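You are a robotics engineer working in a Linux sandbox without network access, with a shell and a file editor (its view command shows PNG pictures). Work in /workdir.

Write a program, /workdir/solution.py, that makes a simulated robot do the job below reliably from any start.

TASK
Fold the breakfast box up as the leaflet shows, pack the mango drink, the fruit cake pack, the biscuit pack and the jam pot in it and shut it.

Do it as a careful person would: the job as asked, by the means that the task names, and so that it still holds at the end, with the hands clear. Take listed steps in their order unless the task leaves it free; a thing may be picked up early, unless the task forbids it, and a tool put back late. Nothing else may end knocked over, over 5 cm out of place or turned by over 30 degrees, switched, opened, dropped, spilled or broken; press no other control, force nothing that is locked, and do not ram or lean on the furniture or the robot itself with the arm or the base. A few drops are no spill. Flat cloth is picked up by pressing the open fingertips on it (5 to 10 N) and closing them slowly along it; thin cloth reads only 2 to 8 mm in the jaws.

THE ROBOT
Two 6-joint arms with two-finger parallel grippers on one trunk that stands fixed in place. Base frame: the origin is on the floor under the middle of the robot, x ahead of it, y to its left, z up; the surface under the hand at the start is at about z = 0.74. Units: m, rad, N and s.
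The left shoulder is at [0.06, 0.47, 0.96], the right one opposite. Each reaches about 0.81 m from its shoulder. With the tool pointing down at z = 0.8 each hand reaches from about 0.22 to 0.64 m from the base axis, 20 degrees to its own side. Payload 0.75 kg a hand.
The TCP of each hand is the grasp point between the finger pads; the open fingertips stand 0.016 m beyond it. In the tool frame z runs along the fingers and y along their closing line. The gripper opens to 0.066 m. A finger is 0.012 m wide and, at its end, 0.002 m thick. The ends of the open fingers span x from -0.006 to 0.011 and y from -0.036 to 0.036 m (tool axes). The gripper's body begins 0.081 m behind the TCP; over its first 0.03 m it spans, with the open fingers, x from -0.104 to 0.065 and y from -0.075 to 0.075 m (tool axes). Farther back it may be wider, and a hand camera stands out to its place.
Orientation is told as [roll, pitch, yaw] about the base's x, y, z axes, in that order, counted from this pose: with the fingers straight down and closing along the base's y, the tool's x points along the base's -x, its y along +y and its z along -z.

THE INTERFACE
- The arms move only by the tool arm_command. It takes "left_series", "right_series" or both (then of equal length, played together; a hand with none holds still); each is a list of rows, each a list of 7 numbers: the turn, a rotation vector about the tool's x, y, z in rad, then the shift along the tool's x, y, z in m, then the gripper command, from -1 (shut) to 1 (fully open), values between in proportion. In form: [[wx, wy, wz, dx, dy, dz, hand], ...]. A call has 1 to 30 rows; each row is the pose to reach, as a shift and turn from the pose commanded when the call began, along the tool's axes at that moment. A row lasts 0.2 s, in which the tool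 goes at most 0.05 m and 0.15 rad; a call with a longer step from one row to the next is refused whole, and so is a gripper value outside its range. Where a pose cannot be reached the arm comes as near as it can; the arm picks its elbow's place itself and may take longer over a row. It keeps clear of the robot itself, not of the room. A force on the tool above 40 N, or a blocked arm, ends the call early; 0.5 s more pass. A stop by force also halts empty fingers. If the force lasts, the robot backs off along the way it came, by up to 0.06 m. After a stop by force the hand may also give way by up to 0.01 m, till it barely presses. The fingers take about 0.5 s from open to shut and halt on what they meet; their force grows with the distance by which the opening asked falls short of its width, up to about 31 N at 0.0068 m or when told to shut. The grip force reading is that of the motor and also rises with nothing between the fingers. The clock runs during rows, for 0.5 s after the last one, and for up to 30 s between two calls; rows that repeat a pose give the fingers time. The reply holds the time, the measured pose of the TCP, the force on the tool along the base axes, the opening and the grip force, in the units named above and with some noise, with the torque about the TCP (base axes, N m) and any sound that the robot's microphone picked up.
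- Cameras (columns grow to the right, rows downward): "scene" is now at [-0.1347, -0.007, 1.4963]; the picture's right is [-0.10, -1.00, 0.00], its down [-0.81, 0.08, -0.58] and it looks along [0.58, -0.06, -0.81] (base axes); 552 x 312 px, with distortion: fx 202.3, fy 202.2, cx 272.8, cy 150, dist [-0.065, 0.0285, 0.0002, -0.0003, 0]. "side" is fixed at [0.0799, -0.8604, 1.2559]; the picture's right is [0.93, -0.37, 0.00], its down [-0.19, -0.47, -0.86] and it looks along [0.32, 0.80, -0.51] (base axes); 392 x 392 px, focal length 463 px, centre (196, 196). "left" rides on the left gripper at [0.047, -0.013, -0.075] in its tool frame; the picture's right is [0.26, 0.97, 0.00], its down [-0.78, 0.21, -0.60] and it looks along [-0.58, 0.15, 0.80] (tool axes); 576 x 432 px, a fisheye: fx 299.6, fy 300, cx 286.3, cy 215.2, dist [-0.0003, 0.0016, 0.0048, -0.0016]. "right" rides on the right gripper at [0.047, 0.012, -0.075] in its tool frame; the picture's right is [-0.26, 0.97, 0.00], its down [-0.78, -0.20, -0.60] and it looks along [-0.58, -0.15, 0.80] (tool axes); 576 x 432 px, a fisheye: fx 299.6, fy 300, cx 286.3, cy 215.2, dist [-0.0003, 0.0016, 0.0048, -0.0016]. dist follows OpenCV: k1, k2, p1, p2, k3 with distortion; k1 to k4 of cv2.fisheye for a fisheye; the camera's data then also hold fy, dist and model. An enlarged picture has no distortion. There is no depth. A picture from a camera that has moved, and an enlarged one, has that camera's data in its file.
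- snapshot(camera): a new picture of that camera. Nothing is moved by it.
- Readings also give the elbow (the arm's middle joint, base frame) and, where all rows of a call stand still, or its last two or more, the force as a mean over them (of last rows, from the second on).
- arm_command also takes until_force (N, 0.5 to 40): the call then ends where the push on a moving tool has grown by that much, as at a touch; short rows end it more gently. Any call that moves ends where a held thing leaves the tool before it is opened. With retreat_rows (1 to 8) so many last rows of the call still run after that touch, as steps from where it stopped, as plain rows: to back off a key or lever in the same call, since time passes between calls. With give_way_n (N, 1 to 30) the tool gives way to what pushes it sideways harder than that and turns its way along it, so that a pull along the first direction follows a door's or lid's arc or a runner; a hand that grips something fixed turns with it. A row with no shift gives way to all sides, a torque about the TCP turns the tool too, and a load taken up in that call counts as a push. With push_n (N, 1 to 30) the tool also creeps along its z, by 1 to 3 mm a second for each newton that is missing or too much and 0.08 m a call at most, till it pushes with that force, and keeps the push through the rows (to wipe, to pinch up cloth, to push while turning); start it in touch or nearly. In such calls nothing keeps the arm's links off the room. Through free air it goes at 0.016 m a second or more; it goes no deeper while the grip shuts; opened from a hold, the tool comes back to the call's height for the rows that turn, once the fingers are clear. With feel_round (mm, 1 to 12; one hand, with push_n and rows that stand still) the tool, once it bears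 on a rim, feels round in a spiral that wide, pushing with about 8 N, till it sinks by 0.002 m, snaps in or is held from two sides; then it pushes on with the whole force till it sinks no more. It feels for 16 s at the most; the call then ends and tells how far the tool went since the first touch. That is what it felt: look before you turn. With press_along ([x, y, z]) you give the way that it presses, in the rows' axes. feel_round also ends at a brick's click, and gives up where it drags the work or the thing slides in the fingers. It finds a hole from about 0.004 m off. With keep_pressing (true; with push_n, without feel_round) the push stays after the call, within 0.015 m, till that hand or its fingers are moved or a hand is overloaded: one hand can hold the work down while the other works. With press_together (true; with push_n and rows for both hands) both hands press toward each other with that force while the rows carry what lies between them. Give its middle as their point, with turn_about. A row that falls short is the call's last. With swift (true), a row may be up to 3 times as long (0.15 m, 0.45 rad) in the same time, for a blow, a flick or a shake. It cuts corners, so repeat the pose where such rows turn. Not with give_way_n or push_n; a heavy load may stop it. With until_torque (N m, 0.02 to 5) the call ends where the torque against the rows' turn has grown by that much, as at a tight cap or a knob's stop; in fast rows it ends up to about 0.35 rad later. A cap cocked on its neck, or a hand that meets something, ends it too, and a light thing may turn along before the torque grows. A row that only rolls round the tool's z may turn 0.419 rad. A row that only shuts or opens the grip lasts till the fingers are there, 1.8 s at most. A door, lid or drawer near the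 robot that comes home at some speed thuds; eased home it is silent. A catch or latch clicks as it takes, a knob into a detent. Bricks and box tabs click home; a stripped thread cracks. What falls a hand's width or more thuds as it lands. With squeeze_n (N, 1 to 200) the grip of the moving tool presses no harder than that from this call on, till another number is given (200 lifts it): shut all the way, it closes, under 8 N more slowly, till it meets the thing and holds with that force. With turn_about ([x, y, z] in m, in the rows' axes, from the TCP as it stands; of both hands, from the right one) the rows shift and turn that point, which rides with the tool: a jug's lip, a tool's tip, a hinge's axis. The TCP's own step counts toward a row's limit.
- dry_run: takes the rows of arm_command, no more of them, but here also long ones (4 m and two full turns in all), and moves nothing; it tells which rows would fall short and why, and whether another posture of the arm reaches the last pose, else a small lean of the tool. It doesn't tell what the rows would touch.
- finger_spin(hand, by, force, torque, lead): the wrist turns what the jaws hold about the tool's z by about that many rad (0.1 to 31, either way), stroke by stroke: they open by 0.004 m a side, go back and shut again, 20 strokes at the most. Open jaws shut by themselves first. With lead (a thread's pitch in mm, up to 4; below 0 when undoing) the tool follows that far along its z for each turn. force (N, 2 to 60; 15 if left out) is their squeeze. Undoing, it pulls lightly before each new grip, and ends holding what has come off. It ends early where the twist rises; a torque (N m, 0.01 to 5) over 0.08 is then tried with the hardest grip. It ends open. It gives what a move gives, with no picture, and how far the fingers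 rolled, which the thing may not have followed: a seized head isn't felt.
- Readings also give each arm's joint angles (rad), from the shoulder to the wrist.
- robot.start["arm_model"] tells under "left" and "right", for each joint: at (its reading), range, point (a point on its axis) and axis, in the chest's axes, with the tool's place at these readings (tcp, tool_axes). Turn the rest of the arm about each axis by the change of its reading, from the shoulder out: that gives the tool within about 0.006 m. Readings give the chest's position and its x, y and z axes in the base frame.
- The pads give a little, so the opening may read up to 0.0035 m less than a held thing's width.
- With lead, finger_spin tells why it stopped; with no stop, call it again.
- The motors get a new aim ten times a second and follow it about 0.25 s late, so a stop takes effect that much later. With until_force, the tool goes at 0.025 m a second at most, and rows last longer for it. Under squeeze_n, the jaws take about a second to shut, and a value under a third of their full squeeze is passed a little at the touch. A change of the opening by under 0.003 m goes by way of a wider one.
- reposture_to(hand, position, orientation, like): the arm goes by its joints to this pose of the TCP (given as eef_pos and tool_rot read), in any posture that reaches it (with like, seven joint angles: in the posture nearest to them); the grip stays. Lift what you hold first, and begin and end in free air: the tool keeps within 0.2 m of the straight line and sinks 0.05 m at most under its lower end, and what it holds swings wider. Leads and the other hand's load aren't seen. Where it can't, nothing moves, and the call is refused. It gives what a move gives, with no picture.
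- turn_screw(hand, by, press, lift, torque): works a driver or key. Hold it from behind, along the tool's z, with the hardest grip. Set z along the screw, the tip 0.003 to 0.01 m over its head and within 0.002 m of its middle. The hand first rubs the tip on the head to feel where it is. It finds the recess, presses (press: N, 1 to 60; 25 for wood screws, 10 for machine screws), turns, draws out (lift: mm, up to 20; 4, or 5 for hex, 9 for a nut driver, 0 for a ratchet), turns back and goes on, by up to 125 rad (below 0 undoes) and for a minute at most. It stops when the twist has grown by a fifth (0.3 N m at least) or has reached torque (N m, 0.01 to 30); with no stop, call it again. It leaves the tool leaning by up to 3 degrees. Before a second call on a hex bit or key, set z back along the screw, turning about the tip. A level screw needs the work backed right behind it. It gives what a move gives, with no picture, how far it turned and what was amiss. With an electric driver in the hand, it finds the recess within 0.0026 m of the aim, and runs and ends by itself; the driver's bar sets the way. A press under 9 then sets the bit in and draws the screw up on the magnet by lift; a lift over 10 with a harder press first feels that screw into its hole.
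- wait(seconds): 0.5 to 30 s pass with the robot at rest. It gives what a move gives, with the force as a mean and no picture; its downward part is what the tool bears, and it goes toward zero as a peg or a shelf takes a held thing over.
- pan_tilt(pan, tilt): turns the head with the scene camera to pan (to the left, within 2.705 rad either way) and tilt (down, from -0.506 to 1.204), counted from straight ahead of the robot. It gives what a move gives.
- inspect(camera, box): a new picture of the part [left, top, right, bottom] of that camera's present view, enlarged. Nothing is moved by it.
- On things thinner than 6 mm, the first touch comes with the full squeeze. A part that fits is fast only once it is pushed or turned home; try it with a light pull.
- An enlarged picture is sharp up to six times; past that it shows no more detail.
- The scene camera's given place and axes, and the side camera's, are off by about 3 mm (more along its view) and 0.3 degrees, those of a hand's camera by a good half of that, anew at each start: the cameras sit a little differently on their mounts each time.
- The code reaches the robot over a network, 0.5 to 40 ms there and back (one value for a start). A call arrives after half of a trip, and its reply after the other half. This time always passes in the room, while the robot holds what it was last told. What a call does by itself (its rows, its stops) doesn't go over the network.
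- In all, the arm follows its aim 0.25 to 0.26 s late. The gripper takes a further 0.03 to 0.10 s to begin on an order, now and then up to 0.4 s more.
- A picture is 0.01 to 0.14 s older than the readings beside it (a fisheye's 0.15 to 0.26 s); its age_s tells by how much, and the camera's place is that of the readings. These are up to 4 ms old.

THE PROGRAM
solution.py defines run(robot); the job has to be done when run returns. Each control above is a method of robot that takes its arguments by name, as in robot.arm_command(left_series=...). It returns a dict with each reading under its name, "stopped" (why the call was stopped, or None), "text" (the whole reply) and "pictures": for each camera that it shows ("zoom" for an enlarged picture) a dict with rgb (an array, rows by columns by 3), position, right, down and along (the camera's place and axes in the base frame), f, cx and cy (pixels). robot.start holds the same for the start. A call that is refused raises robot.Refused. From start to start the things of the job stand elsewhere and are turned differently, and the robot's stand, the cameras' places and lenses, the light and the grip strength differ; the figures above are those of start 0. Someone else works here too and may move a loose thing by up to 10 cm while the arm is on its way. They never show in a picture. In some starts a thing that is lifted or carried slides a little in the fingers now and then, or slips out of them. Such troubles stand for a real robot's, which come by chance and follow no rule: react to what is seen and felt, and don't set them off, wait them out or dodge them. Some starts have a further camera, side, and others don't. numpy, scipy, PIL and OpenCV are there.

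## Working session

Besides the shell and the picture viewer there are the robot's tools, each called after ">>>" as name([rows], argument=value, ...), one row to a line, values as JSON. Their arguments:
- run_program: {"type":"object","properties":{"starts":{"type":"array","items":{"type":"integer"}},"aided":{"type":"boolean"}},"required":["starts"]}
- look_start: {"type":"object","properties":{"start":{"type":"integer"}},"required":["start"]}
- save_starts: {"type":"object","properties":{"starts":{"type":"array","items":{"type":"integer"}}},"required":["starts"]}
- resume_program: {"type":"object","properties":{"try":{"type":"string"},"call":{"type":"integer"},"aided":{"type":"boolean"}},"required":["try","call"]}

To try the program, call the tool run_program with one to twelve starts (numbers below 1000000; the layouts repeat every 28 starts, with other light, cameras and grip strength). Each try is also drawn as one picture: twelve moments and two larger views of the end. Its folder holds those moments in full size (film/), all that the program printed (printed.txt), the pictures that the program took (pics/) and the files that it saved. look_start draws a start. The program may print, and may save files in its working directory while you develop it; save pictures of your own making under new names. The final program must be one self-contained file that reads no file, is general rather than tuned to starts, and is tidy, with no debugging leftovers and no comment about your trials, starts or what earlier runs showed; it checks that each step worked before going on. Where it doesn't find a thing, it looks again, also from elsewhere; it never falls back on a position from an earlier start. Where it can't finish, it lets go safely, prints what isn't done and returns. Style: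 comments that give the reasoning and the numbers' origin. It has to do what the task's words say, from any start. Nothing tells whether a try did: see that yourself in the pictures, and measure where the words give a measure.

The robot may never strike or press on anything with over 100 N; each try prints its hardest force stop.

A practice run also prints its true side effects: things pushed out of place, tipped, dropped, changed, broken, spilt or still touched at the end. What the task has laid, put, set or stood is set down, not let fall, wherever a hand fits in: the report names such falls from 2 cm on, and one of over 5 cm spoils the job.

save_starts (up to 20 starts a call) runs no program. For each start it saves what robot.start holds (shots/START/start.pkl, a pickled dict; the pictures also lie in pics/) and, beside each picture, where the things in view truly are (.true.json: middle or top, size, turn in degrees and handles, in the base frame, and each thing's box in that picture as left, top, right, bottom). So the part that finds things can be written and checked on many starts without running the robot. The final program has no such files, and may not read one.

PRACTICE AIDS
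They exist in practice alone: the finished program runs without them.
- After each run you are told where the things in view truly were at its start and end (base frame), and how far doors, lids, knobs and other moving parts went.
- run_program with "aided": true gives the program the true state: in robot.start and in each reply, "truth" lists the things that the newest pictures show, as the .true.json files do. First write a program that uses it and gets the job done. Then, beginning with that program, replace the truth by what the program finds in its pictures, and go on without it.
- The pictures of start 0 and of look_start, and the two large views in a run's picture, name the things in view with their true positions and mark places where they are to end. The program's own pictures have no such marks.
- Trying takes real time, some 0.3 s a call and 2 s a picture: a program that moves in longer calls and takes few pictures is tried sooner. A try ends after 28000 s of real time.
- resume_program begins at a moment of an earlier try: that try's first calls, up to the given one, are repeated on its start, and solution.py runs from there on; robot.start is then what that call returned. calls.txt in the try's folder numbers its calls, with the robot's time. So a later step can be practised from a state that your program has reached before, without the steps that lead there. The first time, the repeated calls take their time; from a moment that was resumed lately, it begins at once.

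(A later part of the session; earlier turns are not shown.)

```bash
cd /workdir && ls && ls src dev && wc -l src/*.py dev/*.py
```

```text
dev
last.sh
mk.sh
pics
runs
shots
solution.py
src
start0
dev:
a10.py
a2.py
a3.py
a4.py
a5.py
a6.py
a7.py
a8.py
a9.py
base0.py
box.py
cal.pkl
cam.py
e1.py
e2.py
e3.py
e4.py
e5.py
e6.py
e7.py
e7_walk.py
e8.py
e9.py
ex.py
fake.py
harness.py
kin.py
lag.pkl
piv.py
sheet.py
t1.py
t2.py
t3.py
top.py

src:
a_motion.py
b_box.py
c_sight.py
d_items.py
e_job.py
  173 src/a_motion.py
   78 src/b_box.py
  156 src/c_sight.py
   81 src/d_items.py
   98 src/e_job.py
   42 dev/a10.py
   20 dev/a2.py
   14 dev/a3.py
   17 dev/a4.py
   19 dev/a5.py
   25 dev/a6.py
   29 dev/a7.py
   64 dev/a8.py
   26 dev/a9.py
   32 dev/base0.py
   21 dev/box.py
   16 dev/cam.py
   22 dev/e1.py
   22 dev/e2.py
   31 dev/e3.py
   37 dev/e4.py
   33 dev/e5.py
   23 dev/e6.py
   30 dev/e7.py
   30 dev/e7_walk.py
   16 dev/e8.py
   21 dev/e9.py
   25 dev/ex.py
   43 dev/fake.py
   38 dev/harness.py
   28 dev/kin.py
   17 dev/piv.py
   10 dev/sheet.py
    8 dev/t1.py
   26 dev/t2.py
   16 dev/t3.py
   12 dev/top.py
 1399 total
```

```bash
cd /workdir && cat src/a_motion.py src/b_box.py
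```

```text
import numpy as np
import cv2
from scipy.optimize import least_squares
from scipy.spatial.transform import Rotation as Rot

DOWN = np.diag([-1.0, 1.0, -1.0])
UP = np.array([0.0, 0.0, 1.0])
JOINTS = [0, 1, 3, 4, 5, 6]
TIP = np.array([0.002, 0.0, 0.016])
UPPER, BEND, FORE, HAND = np.hypot(0.3, 0.05955), np.arctan2(0.05955, 0.3), 0.3, 0.2
Q_LOW = np.array([-2.9, -1.7, 0.5, -2.9, 0.25, -2.9])
Q_HIGH = np.array([2.9, 1.12, 2.95, 2.9, 2.08, 2.9])
STIFF = np.array([250.0, 265.0, 227.0, 78.0, 70.0, 10.0])


def unit(v):
    v = np.asarray(v, float)
    return v / np.linalg.norm(v)


def turn(axis, angle):
    x, y, z = axis
    k = np.array([[0, -z, y], [z, 0, -x], [-y, x, 0]], float)
    return np.eye(3) + np.sin(angle) * k + (1 - np.cos(angle)) * k @ k


def rotvec(R):
    return Rot.from_matrix(R).as_rotvec()


def rotmat(w):
    return Rot.from_rotvec(w).as_matrix()


def tool_axes(along, closing):
    z = unit(along)
    y = unit(closing - z * np.dot(closing, z))
    return np.column_stack([np.cross(y, z), y, z])


class Failed(Exception):
    pass


class Arm:
    def __init__(self, name, reply):
        self.name = name
        self.side = 1 if name == 'left' else -1
        self.shoulder = np.array([0.06, 0.47 * self.side, 0.96])
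        self.offset = np.zeros(6)
        self.read(reply)
        self.cmd = self.fk(self.q - np.eye(6)[1] * 0.012)
        self.aim_q = self.q.copy()
        self.slack = np.zeros(6)
        self.trim = np.zeros(6)
        self.push = np.zeros(3)
        self.gap = 0.066
        self.aim = (self.p + self.R @ TIP, self.R)

    def read(self, reply):
        n = self.name
        self.q = self.ik(np.array(reply[n + '_eef_pos']),
                         Rot.from_euler('xyz', reply[n + '_tool_rot']).as_matrix() @ DOWN)
        self.p, self.R = self.fk(self.q + self.offset)
        self.force = np.array(reply[n + '_contact_force'])
        self.opening = reply[n + '_finger_gap']
        self.tip = self.p + self.R @ TIP

    def fk(self, q):
        s = -self.side
        A = turn(UP, s * q[0])
        reach = UPPER * np.sin(q[1] + BEND) + FORE * np.sin(q[1] + q[2])
        rise = UPPER * np.cos(q[1] + BEND) + FORE * np.cos(q[1] + q[2])
        R = A @ turn((0, 1, 0), q[1] + q[2]) @ turn(UP, s * q[3]) @ turn((0, 1, 0), q[4]) @ turn(UP, s * q[5])
        return self.shoulder + A @ [reach, 0, rise] + HAND * R[:, 2], R

    def ik(self, p, R):
        s = -self.side
        w = p - HAND * R[:, 2] - self.shoulder
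        heading, d = np.arctan2(w[1], w[0]), np.linalg.norm(w)
        elbow = np.arccos(np.clip((d * d - UPPER ** 2 - FORE ** 2) / (2 * UPPER * FORE), -1, 1))
        lean = np.arccos(w[2] / d) - np.arctan2(FORE * np.sin(elbow), UPPER + FORE * np.cos(elbow))
        W = (turn(UP, heading) @ turn((0, 1, 0), lean + elbow)).T @ R
        return np.array([s * heading, lean - BEND, elbow + BEND, s * np.arctan2(W[1, 2], W[0, 2]),
                         np.arccos(np.clip(W[2, 2], -1, 1)), s * np.arctan2(W[2, 1], -W[2, 0])])

    def jacobian(self, q):
        p, R = self.fk(q)
        moved = [self.fk(q + d) for d in np.eye(6) * 1e-6]
        return np.array([np.r_[p2 - p + (R2 - R) @ TIP, rotvec(R2 @ R.T)] for p2, R2 in moved]).T / 1e-6

    def lead(self, q):
        a, b = UPPER * np.sin(q[1] + BEND), FORE * np.sin(q[1] + q[2])
        sag = np.array([0, 68 * a + 52 * b - 5, 16 - 52 * a - 28 * b, 0, 34 * a + 11 * b - 9, 0])
        band = np.array([3, 9 + 26 * a + 20 * b, 7, 3, 4.5, 3])
        return (band * self.slack - sag) / 1000 + self.trim

    def joints_for(self, tip, R):
        return self.ik(tip - R @ TIP, R) - self.offset

    def margin(self, tip, R):
        q = self.joints_for(tip, R)
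        return min((q - Q_LOW).min(), (Q_HIGH - q).min())


class Body:
    def __init__(self, robot):
        self.robot = robot
        self.reply = robot.start
        self.arms = [Arm(n, robot.start) for n in ('left', 'right')]
        self.left, self.right = self.arms

    def call(self, name, **args):
        self.reply = getattr(self.robot, name)(**args)
        for arm in self.arms:
            arm.read(self.reply)
        return self.reply

    def reset(self, arm, tip, R):
        q = arm.joints_for(tip, R)
        p, R = arm.fk(q)
        self.call('reposture_to', hand=arm.name, position=p.tolist(),
                  orientation=Rot.from_matrix(R @ DOWN).as_euler('xyz').tolist(), like=np.insert(q, 2, 0).tolist())
        arm.cmd, arm.aim, arm.aim_q = (p, R), (arm.tip, arm.R), arm.q

    def move(self, paths, step=0.035, hold=0, **options):
        """paths: {arm: [(tip, R, gap[, push]), ...]}"""
        rows = {arm: [] for arm in paths}
        last = {arm: (*arm.aim, arm.gap, arm.push) for arm in paths}
        for k in range(max(map(len, paths.values()))):
            goal = {arm: (*path[min(k, len(path) - 1)], np.zeros(3))[:4] for arm, path in paths.items()}
            n = 1
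            for arm, (p, R, _, push) in goal.items():
                p0, R0, _, push0 = last[arm]
                ramp = np.linalg.norm(push - push0) / 10
                n = max(n, np.linalg.norm(p - p0) / step + ramp, np.linalg.norm(rotvec(R0.T @ R)) / 0.11 + ramp)
            n = int(np.ceil(n - 1e-6))
            for arm, (p, R, gap, push) in goal.items():
                p0, R0, _, push0 = last[arm]
                w = rotvec(R0.T @ R)
                rows[arm] += [(p0 + (p - p0) * u, R0 @ rotmat(w * u), gap, push0 + (push - push0) * u)
                              for u in np.arange(1, n + 1) / n]
            last = goal
        for arm in rows:
            rows[arm] += rows[arm][-1:] * hold
            for p, R, *_ in rows[arm]:
                if arm.margin(p, R) < 0:
                    raise Failed(f'the {arm.name} hand cannot reach {p} {arm.joints_for(p, R)}')
        sent = {arm: [(*arm.cmd, arm.gap)] for arm in rows}
        for row in zip(*rows.values()):
            steps, n = {}, 1
            for arm, (tip, R, gap, push) in zip(rows, row):
                q = arm.joints_for(tip, R)
                arm.slack = np.clip(arm.slack + (q - arm.aim_q) / 0.001, -1, 1)
                arm.aim, arm.aim_q, arm.gap, arm.push = (tip, R), q, gap, push
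                p1, R1 = arm.fk(q + arm.lead(q) + arm.jacobian(q)[:3].T @ push / STIFF)
                p0, R0, _ = sent[arm][-1]
                steps[arm] = p0, R0, p1 - p0, rotvec(R0.T @ R1), gap
                n = max(n, int(np.linalg.norm(p1 - p0) / 0.048) + 1, int(np.linalg.norm(steps[arm][3]) / 0.135) + 1)
            for arm, (p0, R0, shift, w, gap) in steps.items():
                sent[arm] += [(p0 + shift * u, R0 @ rotmat(w * u), gap) for u in np.arange(1, n + 1) / n]
        for k in range(0, len(sent[arm]) - 1, 20):
            series = {}
            for arm, poses in sent.items():
                p0, R0, _ = poses[k]
                series[arm.name + '_series'] = [
                    [*rotvec(R0.T @ R).tolist(), *(R0.T @ (p - p0)).tolist(), float(np.clip(gap / 0.033 - 1, -1, 1))]
                    for p, R, gap in poses[k + 1:k + 21]]
                arm.cmd = poses[k:k + 21][-1][:2]
            reply = self.call('arm_command', **series, **options)
            if reply['stopped'] or any('out of reach' in key for key in reply):
                raise Failed('stopped: ' + str(reply['stopped']))
        return self.reply


TABLE = 0.74
CARD = 3.0


def whole(half):
    return half + [(-x, y) for x, y in half[::-1]]


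def mirrored(outline, sx, sy=1):
    return [(sx * x, sy * y) for x, y in outline]


# name: parent, a point of the crease, the way from the crease to the free edge, outline
PANELS = {
    'base': (None, (0, 0), (0, 1), whole([(96.5, -91.5), (96.5, 91.5)])),
    'front': ('base', (0, -91.5), (0, -1), whole([(96.5, -142.5), (96.5, -91.5)])),
    'top': ('front', (0, -142.5), (0, -1), whole([(92.5, -149.5), (92.5, -142.5)])),
    'inner': ('top', (0, -149.5), (0, -1),
              whole([(35, -197), (37, -199.7), (69, -199.7), (71, -197), (90, -197), (92.5, -149.5)])),
    'back': ('base', (0, 91.5), (0, 1), whole([(96.5, 91.5), (96.5, 142.7)])),
    'lid': ('back', (0, 142.7), (0, 1), whole([(92, 142.7), (92, 315.6)])),
    'flap': ('lid', (0, 315.6), (0, 1), whole([(86, 315.6), (75, 356)])),
}
EAR = [(98.5, 88), (145, 88), (145, 127), (134, 146), (98.5, 146)]
WING = [(92, 148), (99, 150), (108, 155.5), (117, 165), (134, 194), (134, 290), (92, 306)]
SIDES = {'near': 1, 'far': -1}
for _name, _s in SIDES.items():
    PANELS[_name + ' side'] = ('base', (96.5 * _s, 0), (_s, 0),
                               mirrored([(96.5, -88), (146.5, -88), (146.5, 88), (96.5, 88)], _s))
    PANELS[_name + ' back ear'] = (_name + ' side', (0, 88), (0, 1), mirrored(EAR, _s))
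    PANELS[_name + ' front ear'] = (_name + ' side', (0, -88), (0, -1), mirrored(EAR, _s, -1))
    PANELS[_name + ' wing'] = ('lid', (92 * _s, 0), (_s, 0), mirrored(WING, _s))


def dotted(outline, pitch=7.0):
    """The corners of an outline and points between them; also which are no corners."""
    points, plain = [], []
    for a, b in zip(outline, outline[1:] + outline[:1]):
        n = int(np.hypot(b[0] - a[0], b[1] - a[1]) / pitch) + 1
        points += list(np.linspace(a, b, n, endpoint=False))
        plain += [False] + [True] * (n - 1)
    return np.array(points), np.array(plain)


RIMS = {name: dotted(panel[3]) for name, panel in PANELS.items()}


class Box:
    def __init__(self):
        self.pose = np.zeros(3)
        self.angles = dict.fromkeys(PANELS, 0.0)
        self.mirror = 1

    def axes(self):
        return turn(UP, self.pose[2]) * [self.mirror, 1, 1]

    def point(self, mm):
        return np.asarray(mm) @ self.axes().T / 1000 + [*self.pose[:2], TABLE]

    def local(self, point):
        return (np.asarray(point) - [*self.pose[:2], TABLE]) @ self.axes() * 1000

    def folded(self, name, mm, **angles):
        """Where a point of the flat blank is with the creases as they are, or as given."""
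        p = np.asarray(mm, float)
        while name != 'base':
            parent, (x, y), (u, v), _ = PANELS[name]
            crease = np.array([x, y, CARD / 2])
            p = (p - crease) @ turn((v, -u, 0), np.radians(angles.get(name, self.angles[name]))).T + crease
            name = parent
        return p

    def rims(self):
        """The outline of each face of each panel, in the base frame."""
        return [self.point(self.folded(name, np.c_[points, np.full(len(points), z)]))
                for name, (points, _) in RIMS.items() for z in (0, CARD)]
```

```bash
cd /workdir && cat src/c_sight.py src/d_items.py src/e_job.py
```

```text
def ramp(x, zero, one):
    return np.clip((x - zero) / (one - zero), 0, 1)


def sample(image, uv):
    uv = np.asarray(uv, np.float32)
    return cv2.remap(image, uv[..., 0], uv[..., 1], cv2.INTER_LINEAR)


def silhouette(outlines, shape):
    mask = np.zeros(shape, np.uint8)
    for uv in outlines:
        cv2.fillPoly(mask, [np.round(np.clip(uv, -3000, 3000) * 16).astype(np.int32)], 1, shift=4)
    return mask


def table_grid(x0, x1, y0, y1, pitch, z=TABLE):
    x, y = np.meshgrid(np.arange(x0, x1, pitch), np.arange(y0, y1, pitch))
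    return np.stack([x, y, np.full_like(x, z)], -1)


class View:
    def __init__(self, picture, mount, arm=None):
        self.picture, self.mount, self.arm = picture, mount, arm
        self.told = (np.array(picture['position']),
                     np.column_stack([picture['right'], picture['down'], picture['along']]))
        if arm:
            self.q = arm.q.copy()
            p, R = arm.fk(self.q)
            self.told = R.T @ (self.told[0] - p), R.T @ self.told[1]
        rgb = cv2.GaussianBlur(np.asarray(picture['rgb'], np.float32), (0, 0), 0.8)
        self.shape = rgb.shape[:2]
        seen = sample(rgb, self.project(table_grid(0.25, 0.61, -0.55, 0.55, 0.006))).reshape(-1, 3)
        seen = seen[seen.min(1) > 0]
        if len(seen) < 50:
            seen = rgb.reshape(-1, 3)
        white = np.median(seen[seen[:, 2] >= 0.85 * np.percentile(seen[:, 2], 95)], 0)
        self.rgb = r, g, b = np.moveaxis((rgb + 2) / (white + 2), -1, 0)
        self.red, self.yellow = np.log(r / g), np.log(g / b)
        warm = self.red + self.yellow
        self.tint = r - b
        self.card = (ramp(warm, 0.2, 0.35) * ramp(warm, 1.1, 0.9) * ramp(self.red, 0.45, 0.35)
                     * ramp(self.yellow, 0.08, 0.16) * ramp(r, 0.2, 0.3))
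        self.table = ramp(np.hypot(self.red, self.yellow), 0.22, 0.12) * ramp(g, 0.42, 0.55)

    def pose(self):
        p, R = self.told
        if self.arm:
            p0, R0 = self.arm.fk(self.q + self.arm.offset)
            p, R = p0 + R0 @ p, R0 @ R
        return p + R @ self.mount[:3], R @ rotmat(self.mount[3:])

    def project(self, points):
        p, R = self.pose()
        x, y, z = np.moveaxis((points - p) @ R, -1, 0)
        pic = self.picture
        if pic.get('model') == 'fisheye':
            r = np.hypot(x, y) + 1e-12
            t = np.minimum(np.arctan2(r, z), 1.5)
            scale = t * np.polyval([*pic['dist'][::-1], 1], t * t) / r
            a, b = x * scale, y * scale
        else:
            a, b = x / np.maximum(z, 1e-3), y / np.maximum(z, 1e-3)
            if pic.get('model') == 'radial':
                k1, k2, p1, p2, k3 = pic['dist']
                r2 = a * a + b * b
                scale = np.polyval([k3, k2, k1, 1], r2)
                a, b = (a * scale + 2 * p1 * a * b + p2 * (r2 + 2 * a * a),
                        b * scale + p1 * (r2 + 2 * b * b) + 2 * p2 * a * b)
        return np.stack([pic['cx'] + pic['f'] * a, pic['cy'] + pic.get('fy', pic['f']) * b], -1)

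    def shadow(self, points, z=TABLE):
        """Where the lines of sight through these points meet a level plane."""
        eye = self.pose()[0]
        return (eye + (points - eye) * ((z - eye[2]) / (points[..., 2:] - eye[2])))[..., :2]

    def agreement(self, box):
        mask = silhouette([self.project(rim) for rim in box.rims()], self.shape)
        return float((self.card - self.table)[mask > 0].sum())

    def edges(self, box, reach):
        """Pairs points of the box's silhouette with the nearest change from card to table."""
        outlines = [self.project(rim) for rim in box.rims()]
        mask = silhouette(outlines, self.shape).astype(np.float32)
        along = np.concatenate([np.roll(uv, -1, 0) - np.roll(uv, 1, 0) for uv in outlines])
        twin = np.concatenate([outlines[k ^ 1] for k in range(len(outlines))])
        plain = np.concatenate([np.tile(flags, 2) for _, flags in RIMS.values()])
        uv = np.concatenate(outlines)
        normal = along[:, ::-1] * [1, -1] / (np.linalg.norm(along, axis=1, keepdims=True) + 1e-9)
        cover = sample(mask, uv[:, None] + normal[:, None] * np.array([-5, -2.5, 2.5, 5])[:, None]) @ [1, 1, -1, -1]
        normal *= np.sign(cover)[:, None]
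        inside = (uv > 6).all(1) & (uv < np.array(self.shape[::-1]) - 7).all(1)
        index = np.flatnonzero(plain & inside & (abs(cover) > 1.7) & (((uv - twin) * normal).sum(1) >= 0))
        if not len(index):
            return index, uv[index], normal[index]
        steps = np.arange(-reach - 5, reach + 6)
        line = uv[index, None] + normal[index, None] * steps[:, None]
        card, table, tint = (sample(image, line) for image in (self.card, self.table, self.tint))
        n = 2 * reach + 1
        score = sum(card[:, k:k + n] for k in range(5)) * sum(table[:, k:k + n] for k in range(6, 11)) / 25
        best = np.argmax(score * (1 - 0.3 * abs(steps[5:-5]) / reach), 1)
        near = np.take_along_axis(tint, best[:, None] + np.arange(11), 1)
        on, off = near[:, :2].mean(1), near[:, -2:].mean(1)
        share = np.clip((near[:, 2:-2] - off[:, None]) / np.maximum(on - off, 0.02)[:, None], 0, 1)
        found = uv[index] + normal[index] * (best - reach + share.sum(1) - 3.5)[:, None]
        good = score[np.arange(len(best)), best] > 0.5
        return index[good], found[good], normal[index][good]


def fit(box, views, unknowns, reaches):
    """unknowns: (container, key, spread) - each is changed in place, held near its value by its spread."""
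    spread = np.array([s for _, _, s in unknowns])
    moved = np.zeros(len(unknowns))
    for reach in reaches:
        pairs = [view.edges(box, reach) for view in views]

        def misfit():
            points = np.concatenate(box.rims())
            return np.concatenate([((view.project(points[index]) - found) * normal).sum(1)
                                   for view, (index, found, normal) in zip(views, pairs)])

        r = misfit()
        if len(r) < 12:
            return 0, np.inf
        J = []
        for holder, key, s in unknowns:
            holder[key] += s * 1e-3
            J.append((misfit() - r) / 1e-3)
            holder[key] -= s * 1e-3
        J, step = np.array(J).T, np.zeros(len(unknowns))
        for _ in range(5):
            weight = 0.2 / (1 + ((r + J @ step) / (0.15 * reach)) ** 2)
            step = np.linalg.solve(J.T @ (J * weight[:, None]) + np.eye(len(step)), -J.T @ (weight * r) - moved)
        moved += step
        for (holder, key, _), change in zip(unknowns, step * spread):
            holder[key] += change
    left = abs(r + J @ step)
    return int((left < 1.5).sum()), float(np.median(left))


def search_box(box, view, yaws):
    """Slides the box's silhouette over the whole table for the place with most card and least table in it."""
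    pitch, half = 0.005, 0.55
    grid = table_grid(0.2 - half, 0.65 + half, -0.35 - half, 0.35 + half, pitch)
    evidence = sample(view.card - view.table, view.project(grid))
    evidence[(grid[..., 0] < 0.15) | (grid[..., 0] > 0.8)] = 0
    size, best = int(2 * half / pitch), (-np.inf, None)
    for yaw in yaws:
        box.pose[2] = yaw
        shape = silhouette([(view.shadow(rim) - box.pose[:2] + half) / pitch for rim in box.rims()], (size, size))
        _, score, _, (i, j) = cv2.minMaxLoc(cv2.matchTemplate(evidence, shape.astype(np.float32), cv2.TM_CCORR))
        best = max(best, (score / shape.sum(), (*(grid[j, i, :2] + half), yaw)))
    box.pose[:] = best[1]
    return best[0]


def block(length, width, height):
    return np.array([(x * length / 2, y * width / 2, z * height) for x in (-1, 1) for y in (-1, 1) for z in (0, 1)])


def pack_shapes(length, width, height):
    return [(size, block(*size)) for size in ((length, width, height), (length, height, width))]


def pot_shapes(across, height, lid):
    ring = [(across / 2 * np.cos(a), across / 2 * np.sin(a)) for a in np.radians(np.arange(0, 360, 15))]
    return [((across, across, height), np.array([(x, y, z) for x, y in ring for z in (height - lid, height)])),
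            ((height, across, across),
             np.array([(x, y, z + across / 2) for y, z in ring for x in (height / 2 - lid, height / 2)]))]


COMPASS = np.array([(np.cos(a), np.sin(a)) for a in np.radians(np.arange(0, 360, 10))])


class Item:
    def __init__(self, name, shapes, colour, squeeze):
        self.name, self.shapes, self.colour, self.squeeze = name, shapes, colour, squeeze
        self.size = shapes[0][0]
        self.pose = None

    def corners(self):
        return block(*self.size) @ turn(UP, self.pose[2]).T / 1000 + [*self.pose[:2], TABLE]

    def sightings(self, view, area):
        """For each patch of this item's colour: (misfit in mm, pose, size as it lies)."""
        grid = table_grid(*area, 0.001)
        uv = view.project(grid)
        red, yellow, light = (sample(image, uv) for image in (view.red, view.yellow, view.rgb.max(0)))
        mask = (self.colour(red, yellow) & (light > 0.2)).astype(np.uint8)
        mask = cv2.morphologyEx(mask, cv2.MORPH_OPEN, np.ones((3, 3), np.uint8))
        count, labels = cv2.connectedComponents(cv2.dilate(mask, np.ones((9, 9), np.uint8)))
        hidden = cv2.dilate(cv2.erode(((light < 0.36) & (labels == 0)).astype(np.uint8), np.ones((5, 5), np.uint8)),
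                            np.ones((19, 19), np.uint8))
        found = []
        for k in range(1, count):
            patch = (labels == k) & (mask > 0)
            if not 300 < patch.sum() < 30000:
                continue
            points = grid[patch][:, :2]
            reach = points @ COMPASS.T
            extent, cut = reach.max(0), hidden[patch][reach.argmax(0)] > 0
            pixel = 1000 * np.linalg.norm(grid[patch].mean(0) - view.pose()[0]) / view.picture['f']
            for order, (size, shape) in enumerate(self.shapes):
                def misfit(pose):
                    corners = shape @ turn(UP, pose[2]).T / 1000 + [*pose[:2], TABLE]
                    over = ((view.shadow(corners) @ COMPASS.T).max(0) - extent) * 1000 + pose[3] * pixel
                    return np.r_[np.where(cut & (over > 0), 0.1 * over, over), 4 * (pose[3] - 1.3)]

                best = min((least_squares(misfit, [*points.mean(0), yaw, 1], x_scale=[0.01, 0.01, 0.3, 1], ftol=1e-4)
                            for yaw in np.arange(0, 6.2, 1.05)), key=lambda result: result.cost)
                found.append((np.sqrt(np.mean(best.fun ** 2)) + 0.7 * order + 4 * cut.mean(), tuple(best.x[:3]), size))
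        return sorted(found)


def orange(red, yellow):
    return (red > 0.3) & (yellow > 0.52) & (red > 0.31 * yellow)


def wine(red, yellow):
    return (red > 0.3) & (yellow < 0.6 * red)


def blue(red, yellow):
    return (red < -0.16) & (yellow < -0.16)


def gold(red, yellow):
    return (yellow > 0.45) & (abs(red) < 0.12 + 0.14 * yellow)


def breakfast():
    return [Item('mango drink', pack_shapes(84, 46, 33), orange, 20),
            Item('fruit cake pack', pack_shapes(80, 50, 32), wine, 5),
            Item('biscuit pack', pack_shapes(75, 45, 26), blue, 6),
            Item('jam pot', pot_shapes(43, 35, 8), gold, 20)]


def hand(heading, lean_x=0.0, lean_y=0.0):
    """Tool axes: fingers down, the camera's side toward heading, the wrist leant toward x and y (all in degrees)."""
    c, s = np.cos(np.radians(heading)), np.sin(np.radians(heading))
    return rotmat(np.radians([-lean_y, lean_x, 0])) @ np.array([[c, s, 0], [s, -c, 0], [0, 0, -1]])


OPEN = 66.0
SCENE_SPREAD = [0.003, 0.003, 0.005, 0.005, 0.005, 0.005]
MOUNT_SPREAD = [0.0017, 0.0017, 0.0025, 0.003, 0.003, 0.003]
JOINT_SPREAD = [0.012, 0.008, 0.012, 0.025, 0.03, 0.05]


class Bench(Body):
    def __init__(self, robot):
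        super().__init__(robot)
        self.box = Box()
        self.items = breakfast()
        self.mounts = {name: np.zeros(6) for name in ('scene', 'left', 'right')}
        self.scene = None
        self.fore, self.rear = self.arms

    def free(self, arm, x, y, z, heading=180, lean_x=0, lean_y=0, gap=OPEN):
        """A waypoint in the base frame, given for the left arm and mirrored for the right one."""
        s = arm.side
        return np.array([x, y * s, z]), hand(heading * s, lean_x, lean_y * s), gap / 1000

    def at(self, mm, R, gap=0.0, spot=(0, 0, 0), push=(0, 0, 0)):
        """A waypoint in the box's frame for a spot of the hand (tool axes, from between the fingertips)."""
        B = self.box.axes()
        return self.box.point(mm - R @ spot), B @ R * [1, self.box.mirror, 1], gap / 1000, B @ push

    def where(self, arm, spot=(0, 0, 0)):
        return self.box.local(arm.tip + arm.R @ np.multiply(spot, [1, self.box.mirror, 1]) / 1000)

    def raised(self, arm, z):
        tip, R = arm.aim
        return np.array([*tip[:2], max(tip[2], TABLE + z / 1000)]), R, arm.gap

    def park(self, *arms):
        self.move({arm: [self.raised(arm, 100), self.free(arm, 0.33, 0.50, 0.93)] for arm in arms or self.arms})

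    def hand_view(self, arm):
        return View(self.robot.snapshot(camera=arm.name)['pictures'][arm.name], self.mounts[arm.name], arm)

    def head_view(self, points):
        uv = self.scene.project(points)
        limit = np.array(self.scene.shape[::-1]) - 1.0
        frame = np.r_[np.clip(uv.min(0) - 8, 0, limit - 20), np.clip(uv.max(0) + 8, 20, limit)]
        return View(self.robot.inspect(camera='scene', box=frame.tolist())['pictures']['zoom'], self.mounts['scene'])

    def box_view(self):
        return self.head_view(np.concatenate(self.box.rims()))

    def look_around(self):
        self.scene = View(self.robot.snapshot(camera='scene')['pictures']['scene'], self.mounts['scene'])
        return self.scene

    def box_unknowns(self):
        return [(self.box.pose, k, spread) for k, spread in enumerate((0.03, 0.03, 0.15))]

    def find_blank(self):
        self.park()
        self.call('pan_tilt', pan=0.0, tilt=0.95)
        self.call('wait', seconds=0.5)
        self.box.pose[:] = 0.4, 0, 0
        if search_box(self.box, self.look_around(), np.radians(np.arange(0, 360, 6))) < 0.5:
            raise Failed('the flat box is not to be seen')
        fit(self.box, [self.scene], self.box_unknowns(), (6, 4, 3))
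        if np.cos(self.box.pose[2]) > 0:
            self.box.mirror, self.fore, self.rear = -1, self.right, self.left

    def calibrate(self):
        views = [self.box_view()]
        for pose in ((0.47, 0.25, 0.87, 110, 15, 0), (0.42, 0.17, 0.85, 90, 0, 20), (0.34, 0.19, 0.86, 100, -8, -12),
                     (0.33, 0.14, 0.85, 175, -12, 5), (0.43, 0.15, 0.87, 235, 5, 12)):
            self.move({arm: [self.free(arm, *pose)] for arm in self.arms}, hold=2)
            views += [self.hand_view(arm) for arm in self.arms]
        views.append(self.box_view())
        unknowns = self.box_unknowns() + [(self.mounts['scene'], k, s) for k, s in enumerate(SCENE_SPREAD)]
        for arm in self.arms:
            unknowns += [(arm.offset, k, s) for k, s in enumerate(JOINT_SPREAD)]
            unknowns += [(self.mounts[arm.name], k, s) for k, s in enumerate(MOUNT_SPREAD)]
        count, error = fit(self.box, views, unknowns, (45, 45, 30, 20, 12, 8, 6, 5, 5))
        print('calibrated', count, round(error, 2), [round(fit(self.box, [v], [(self.box.pose, 0, 1e-9)], (5,))[1], 2) for v in views])
        for arm in self.arms:
            arm.read(self.reply)
            p, R = arm.fk(arm.aim_q + arm.offset)
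            arm.aim = p + R @ TIP, R

    def locate(self, *arms, creases=()):
        views = [self.box_view()] + [self.hand_view(arm) for arm in arms]
        unknowns = self.box_unknowns()
        fit(self.box, views[:1], unknowns, (14, 8))
        unknowns += [(self.box.angles, name, 15.0) for name in creases]
        count, error = fit(self.box, views, unknowns, (20, 12, 8, 5, 5))
        return count, error
```

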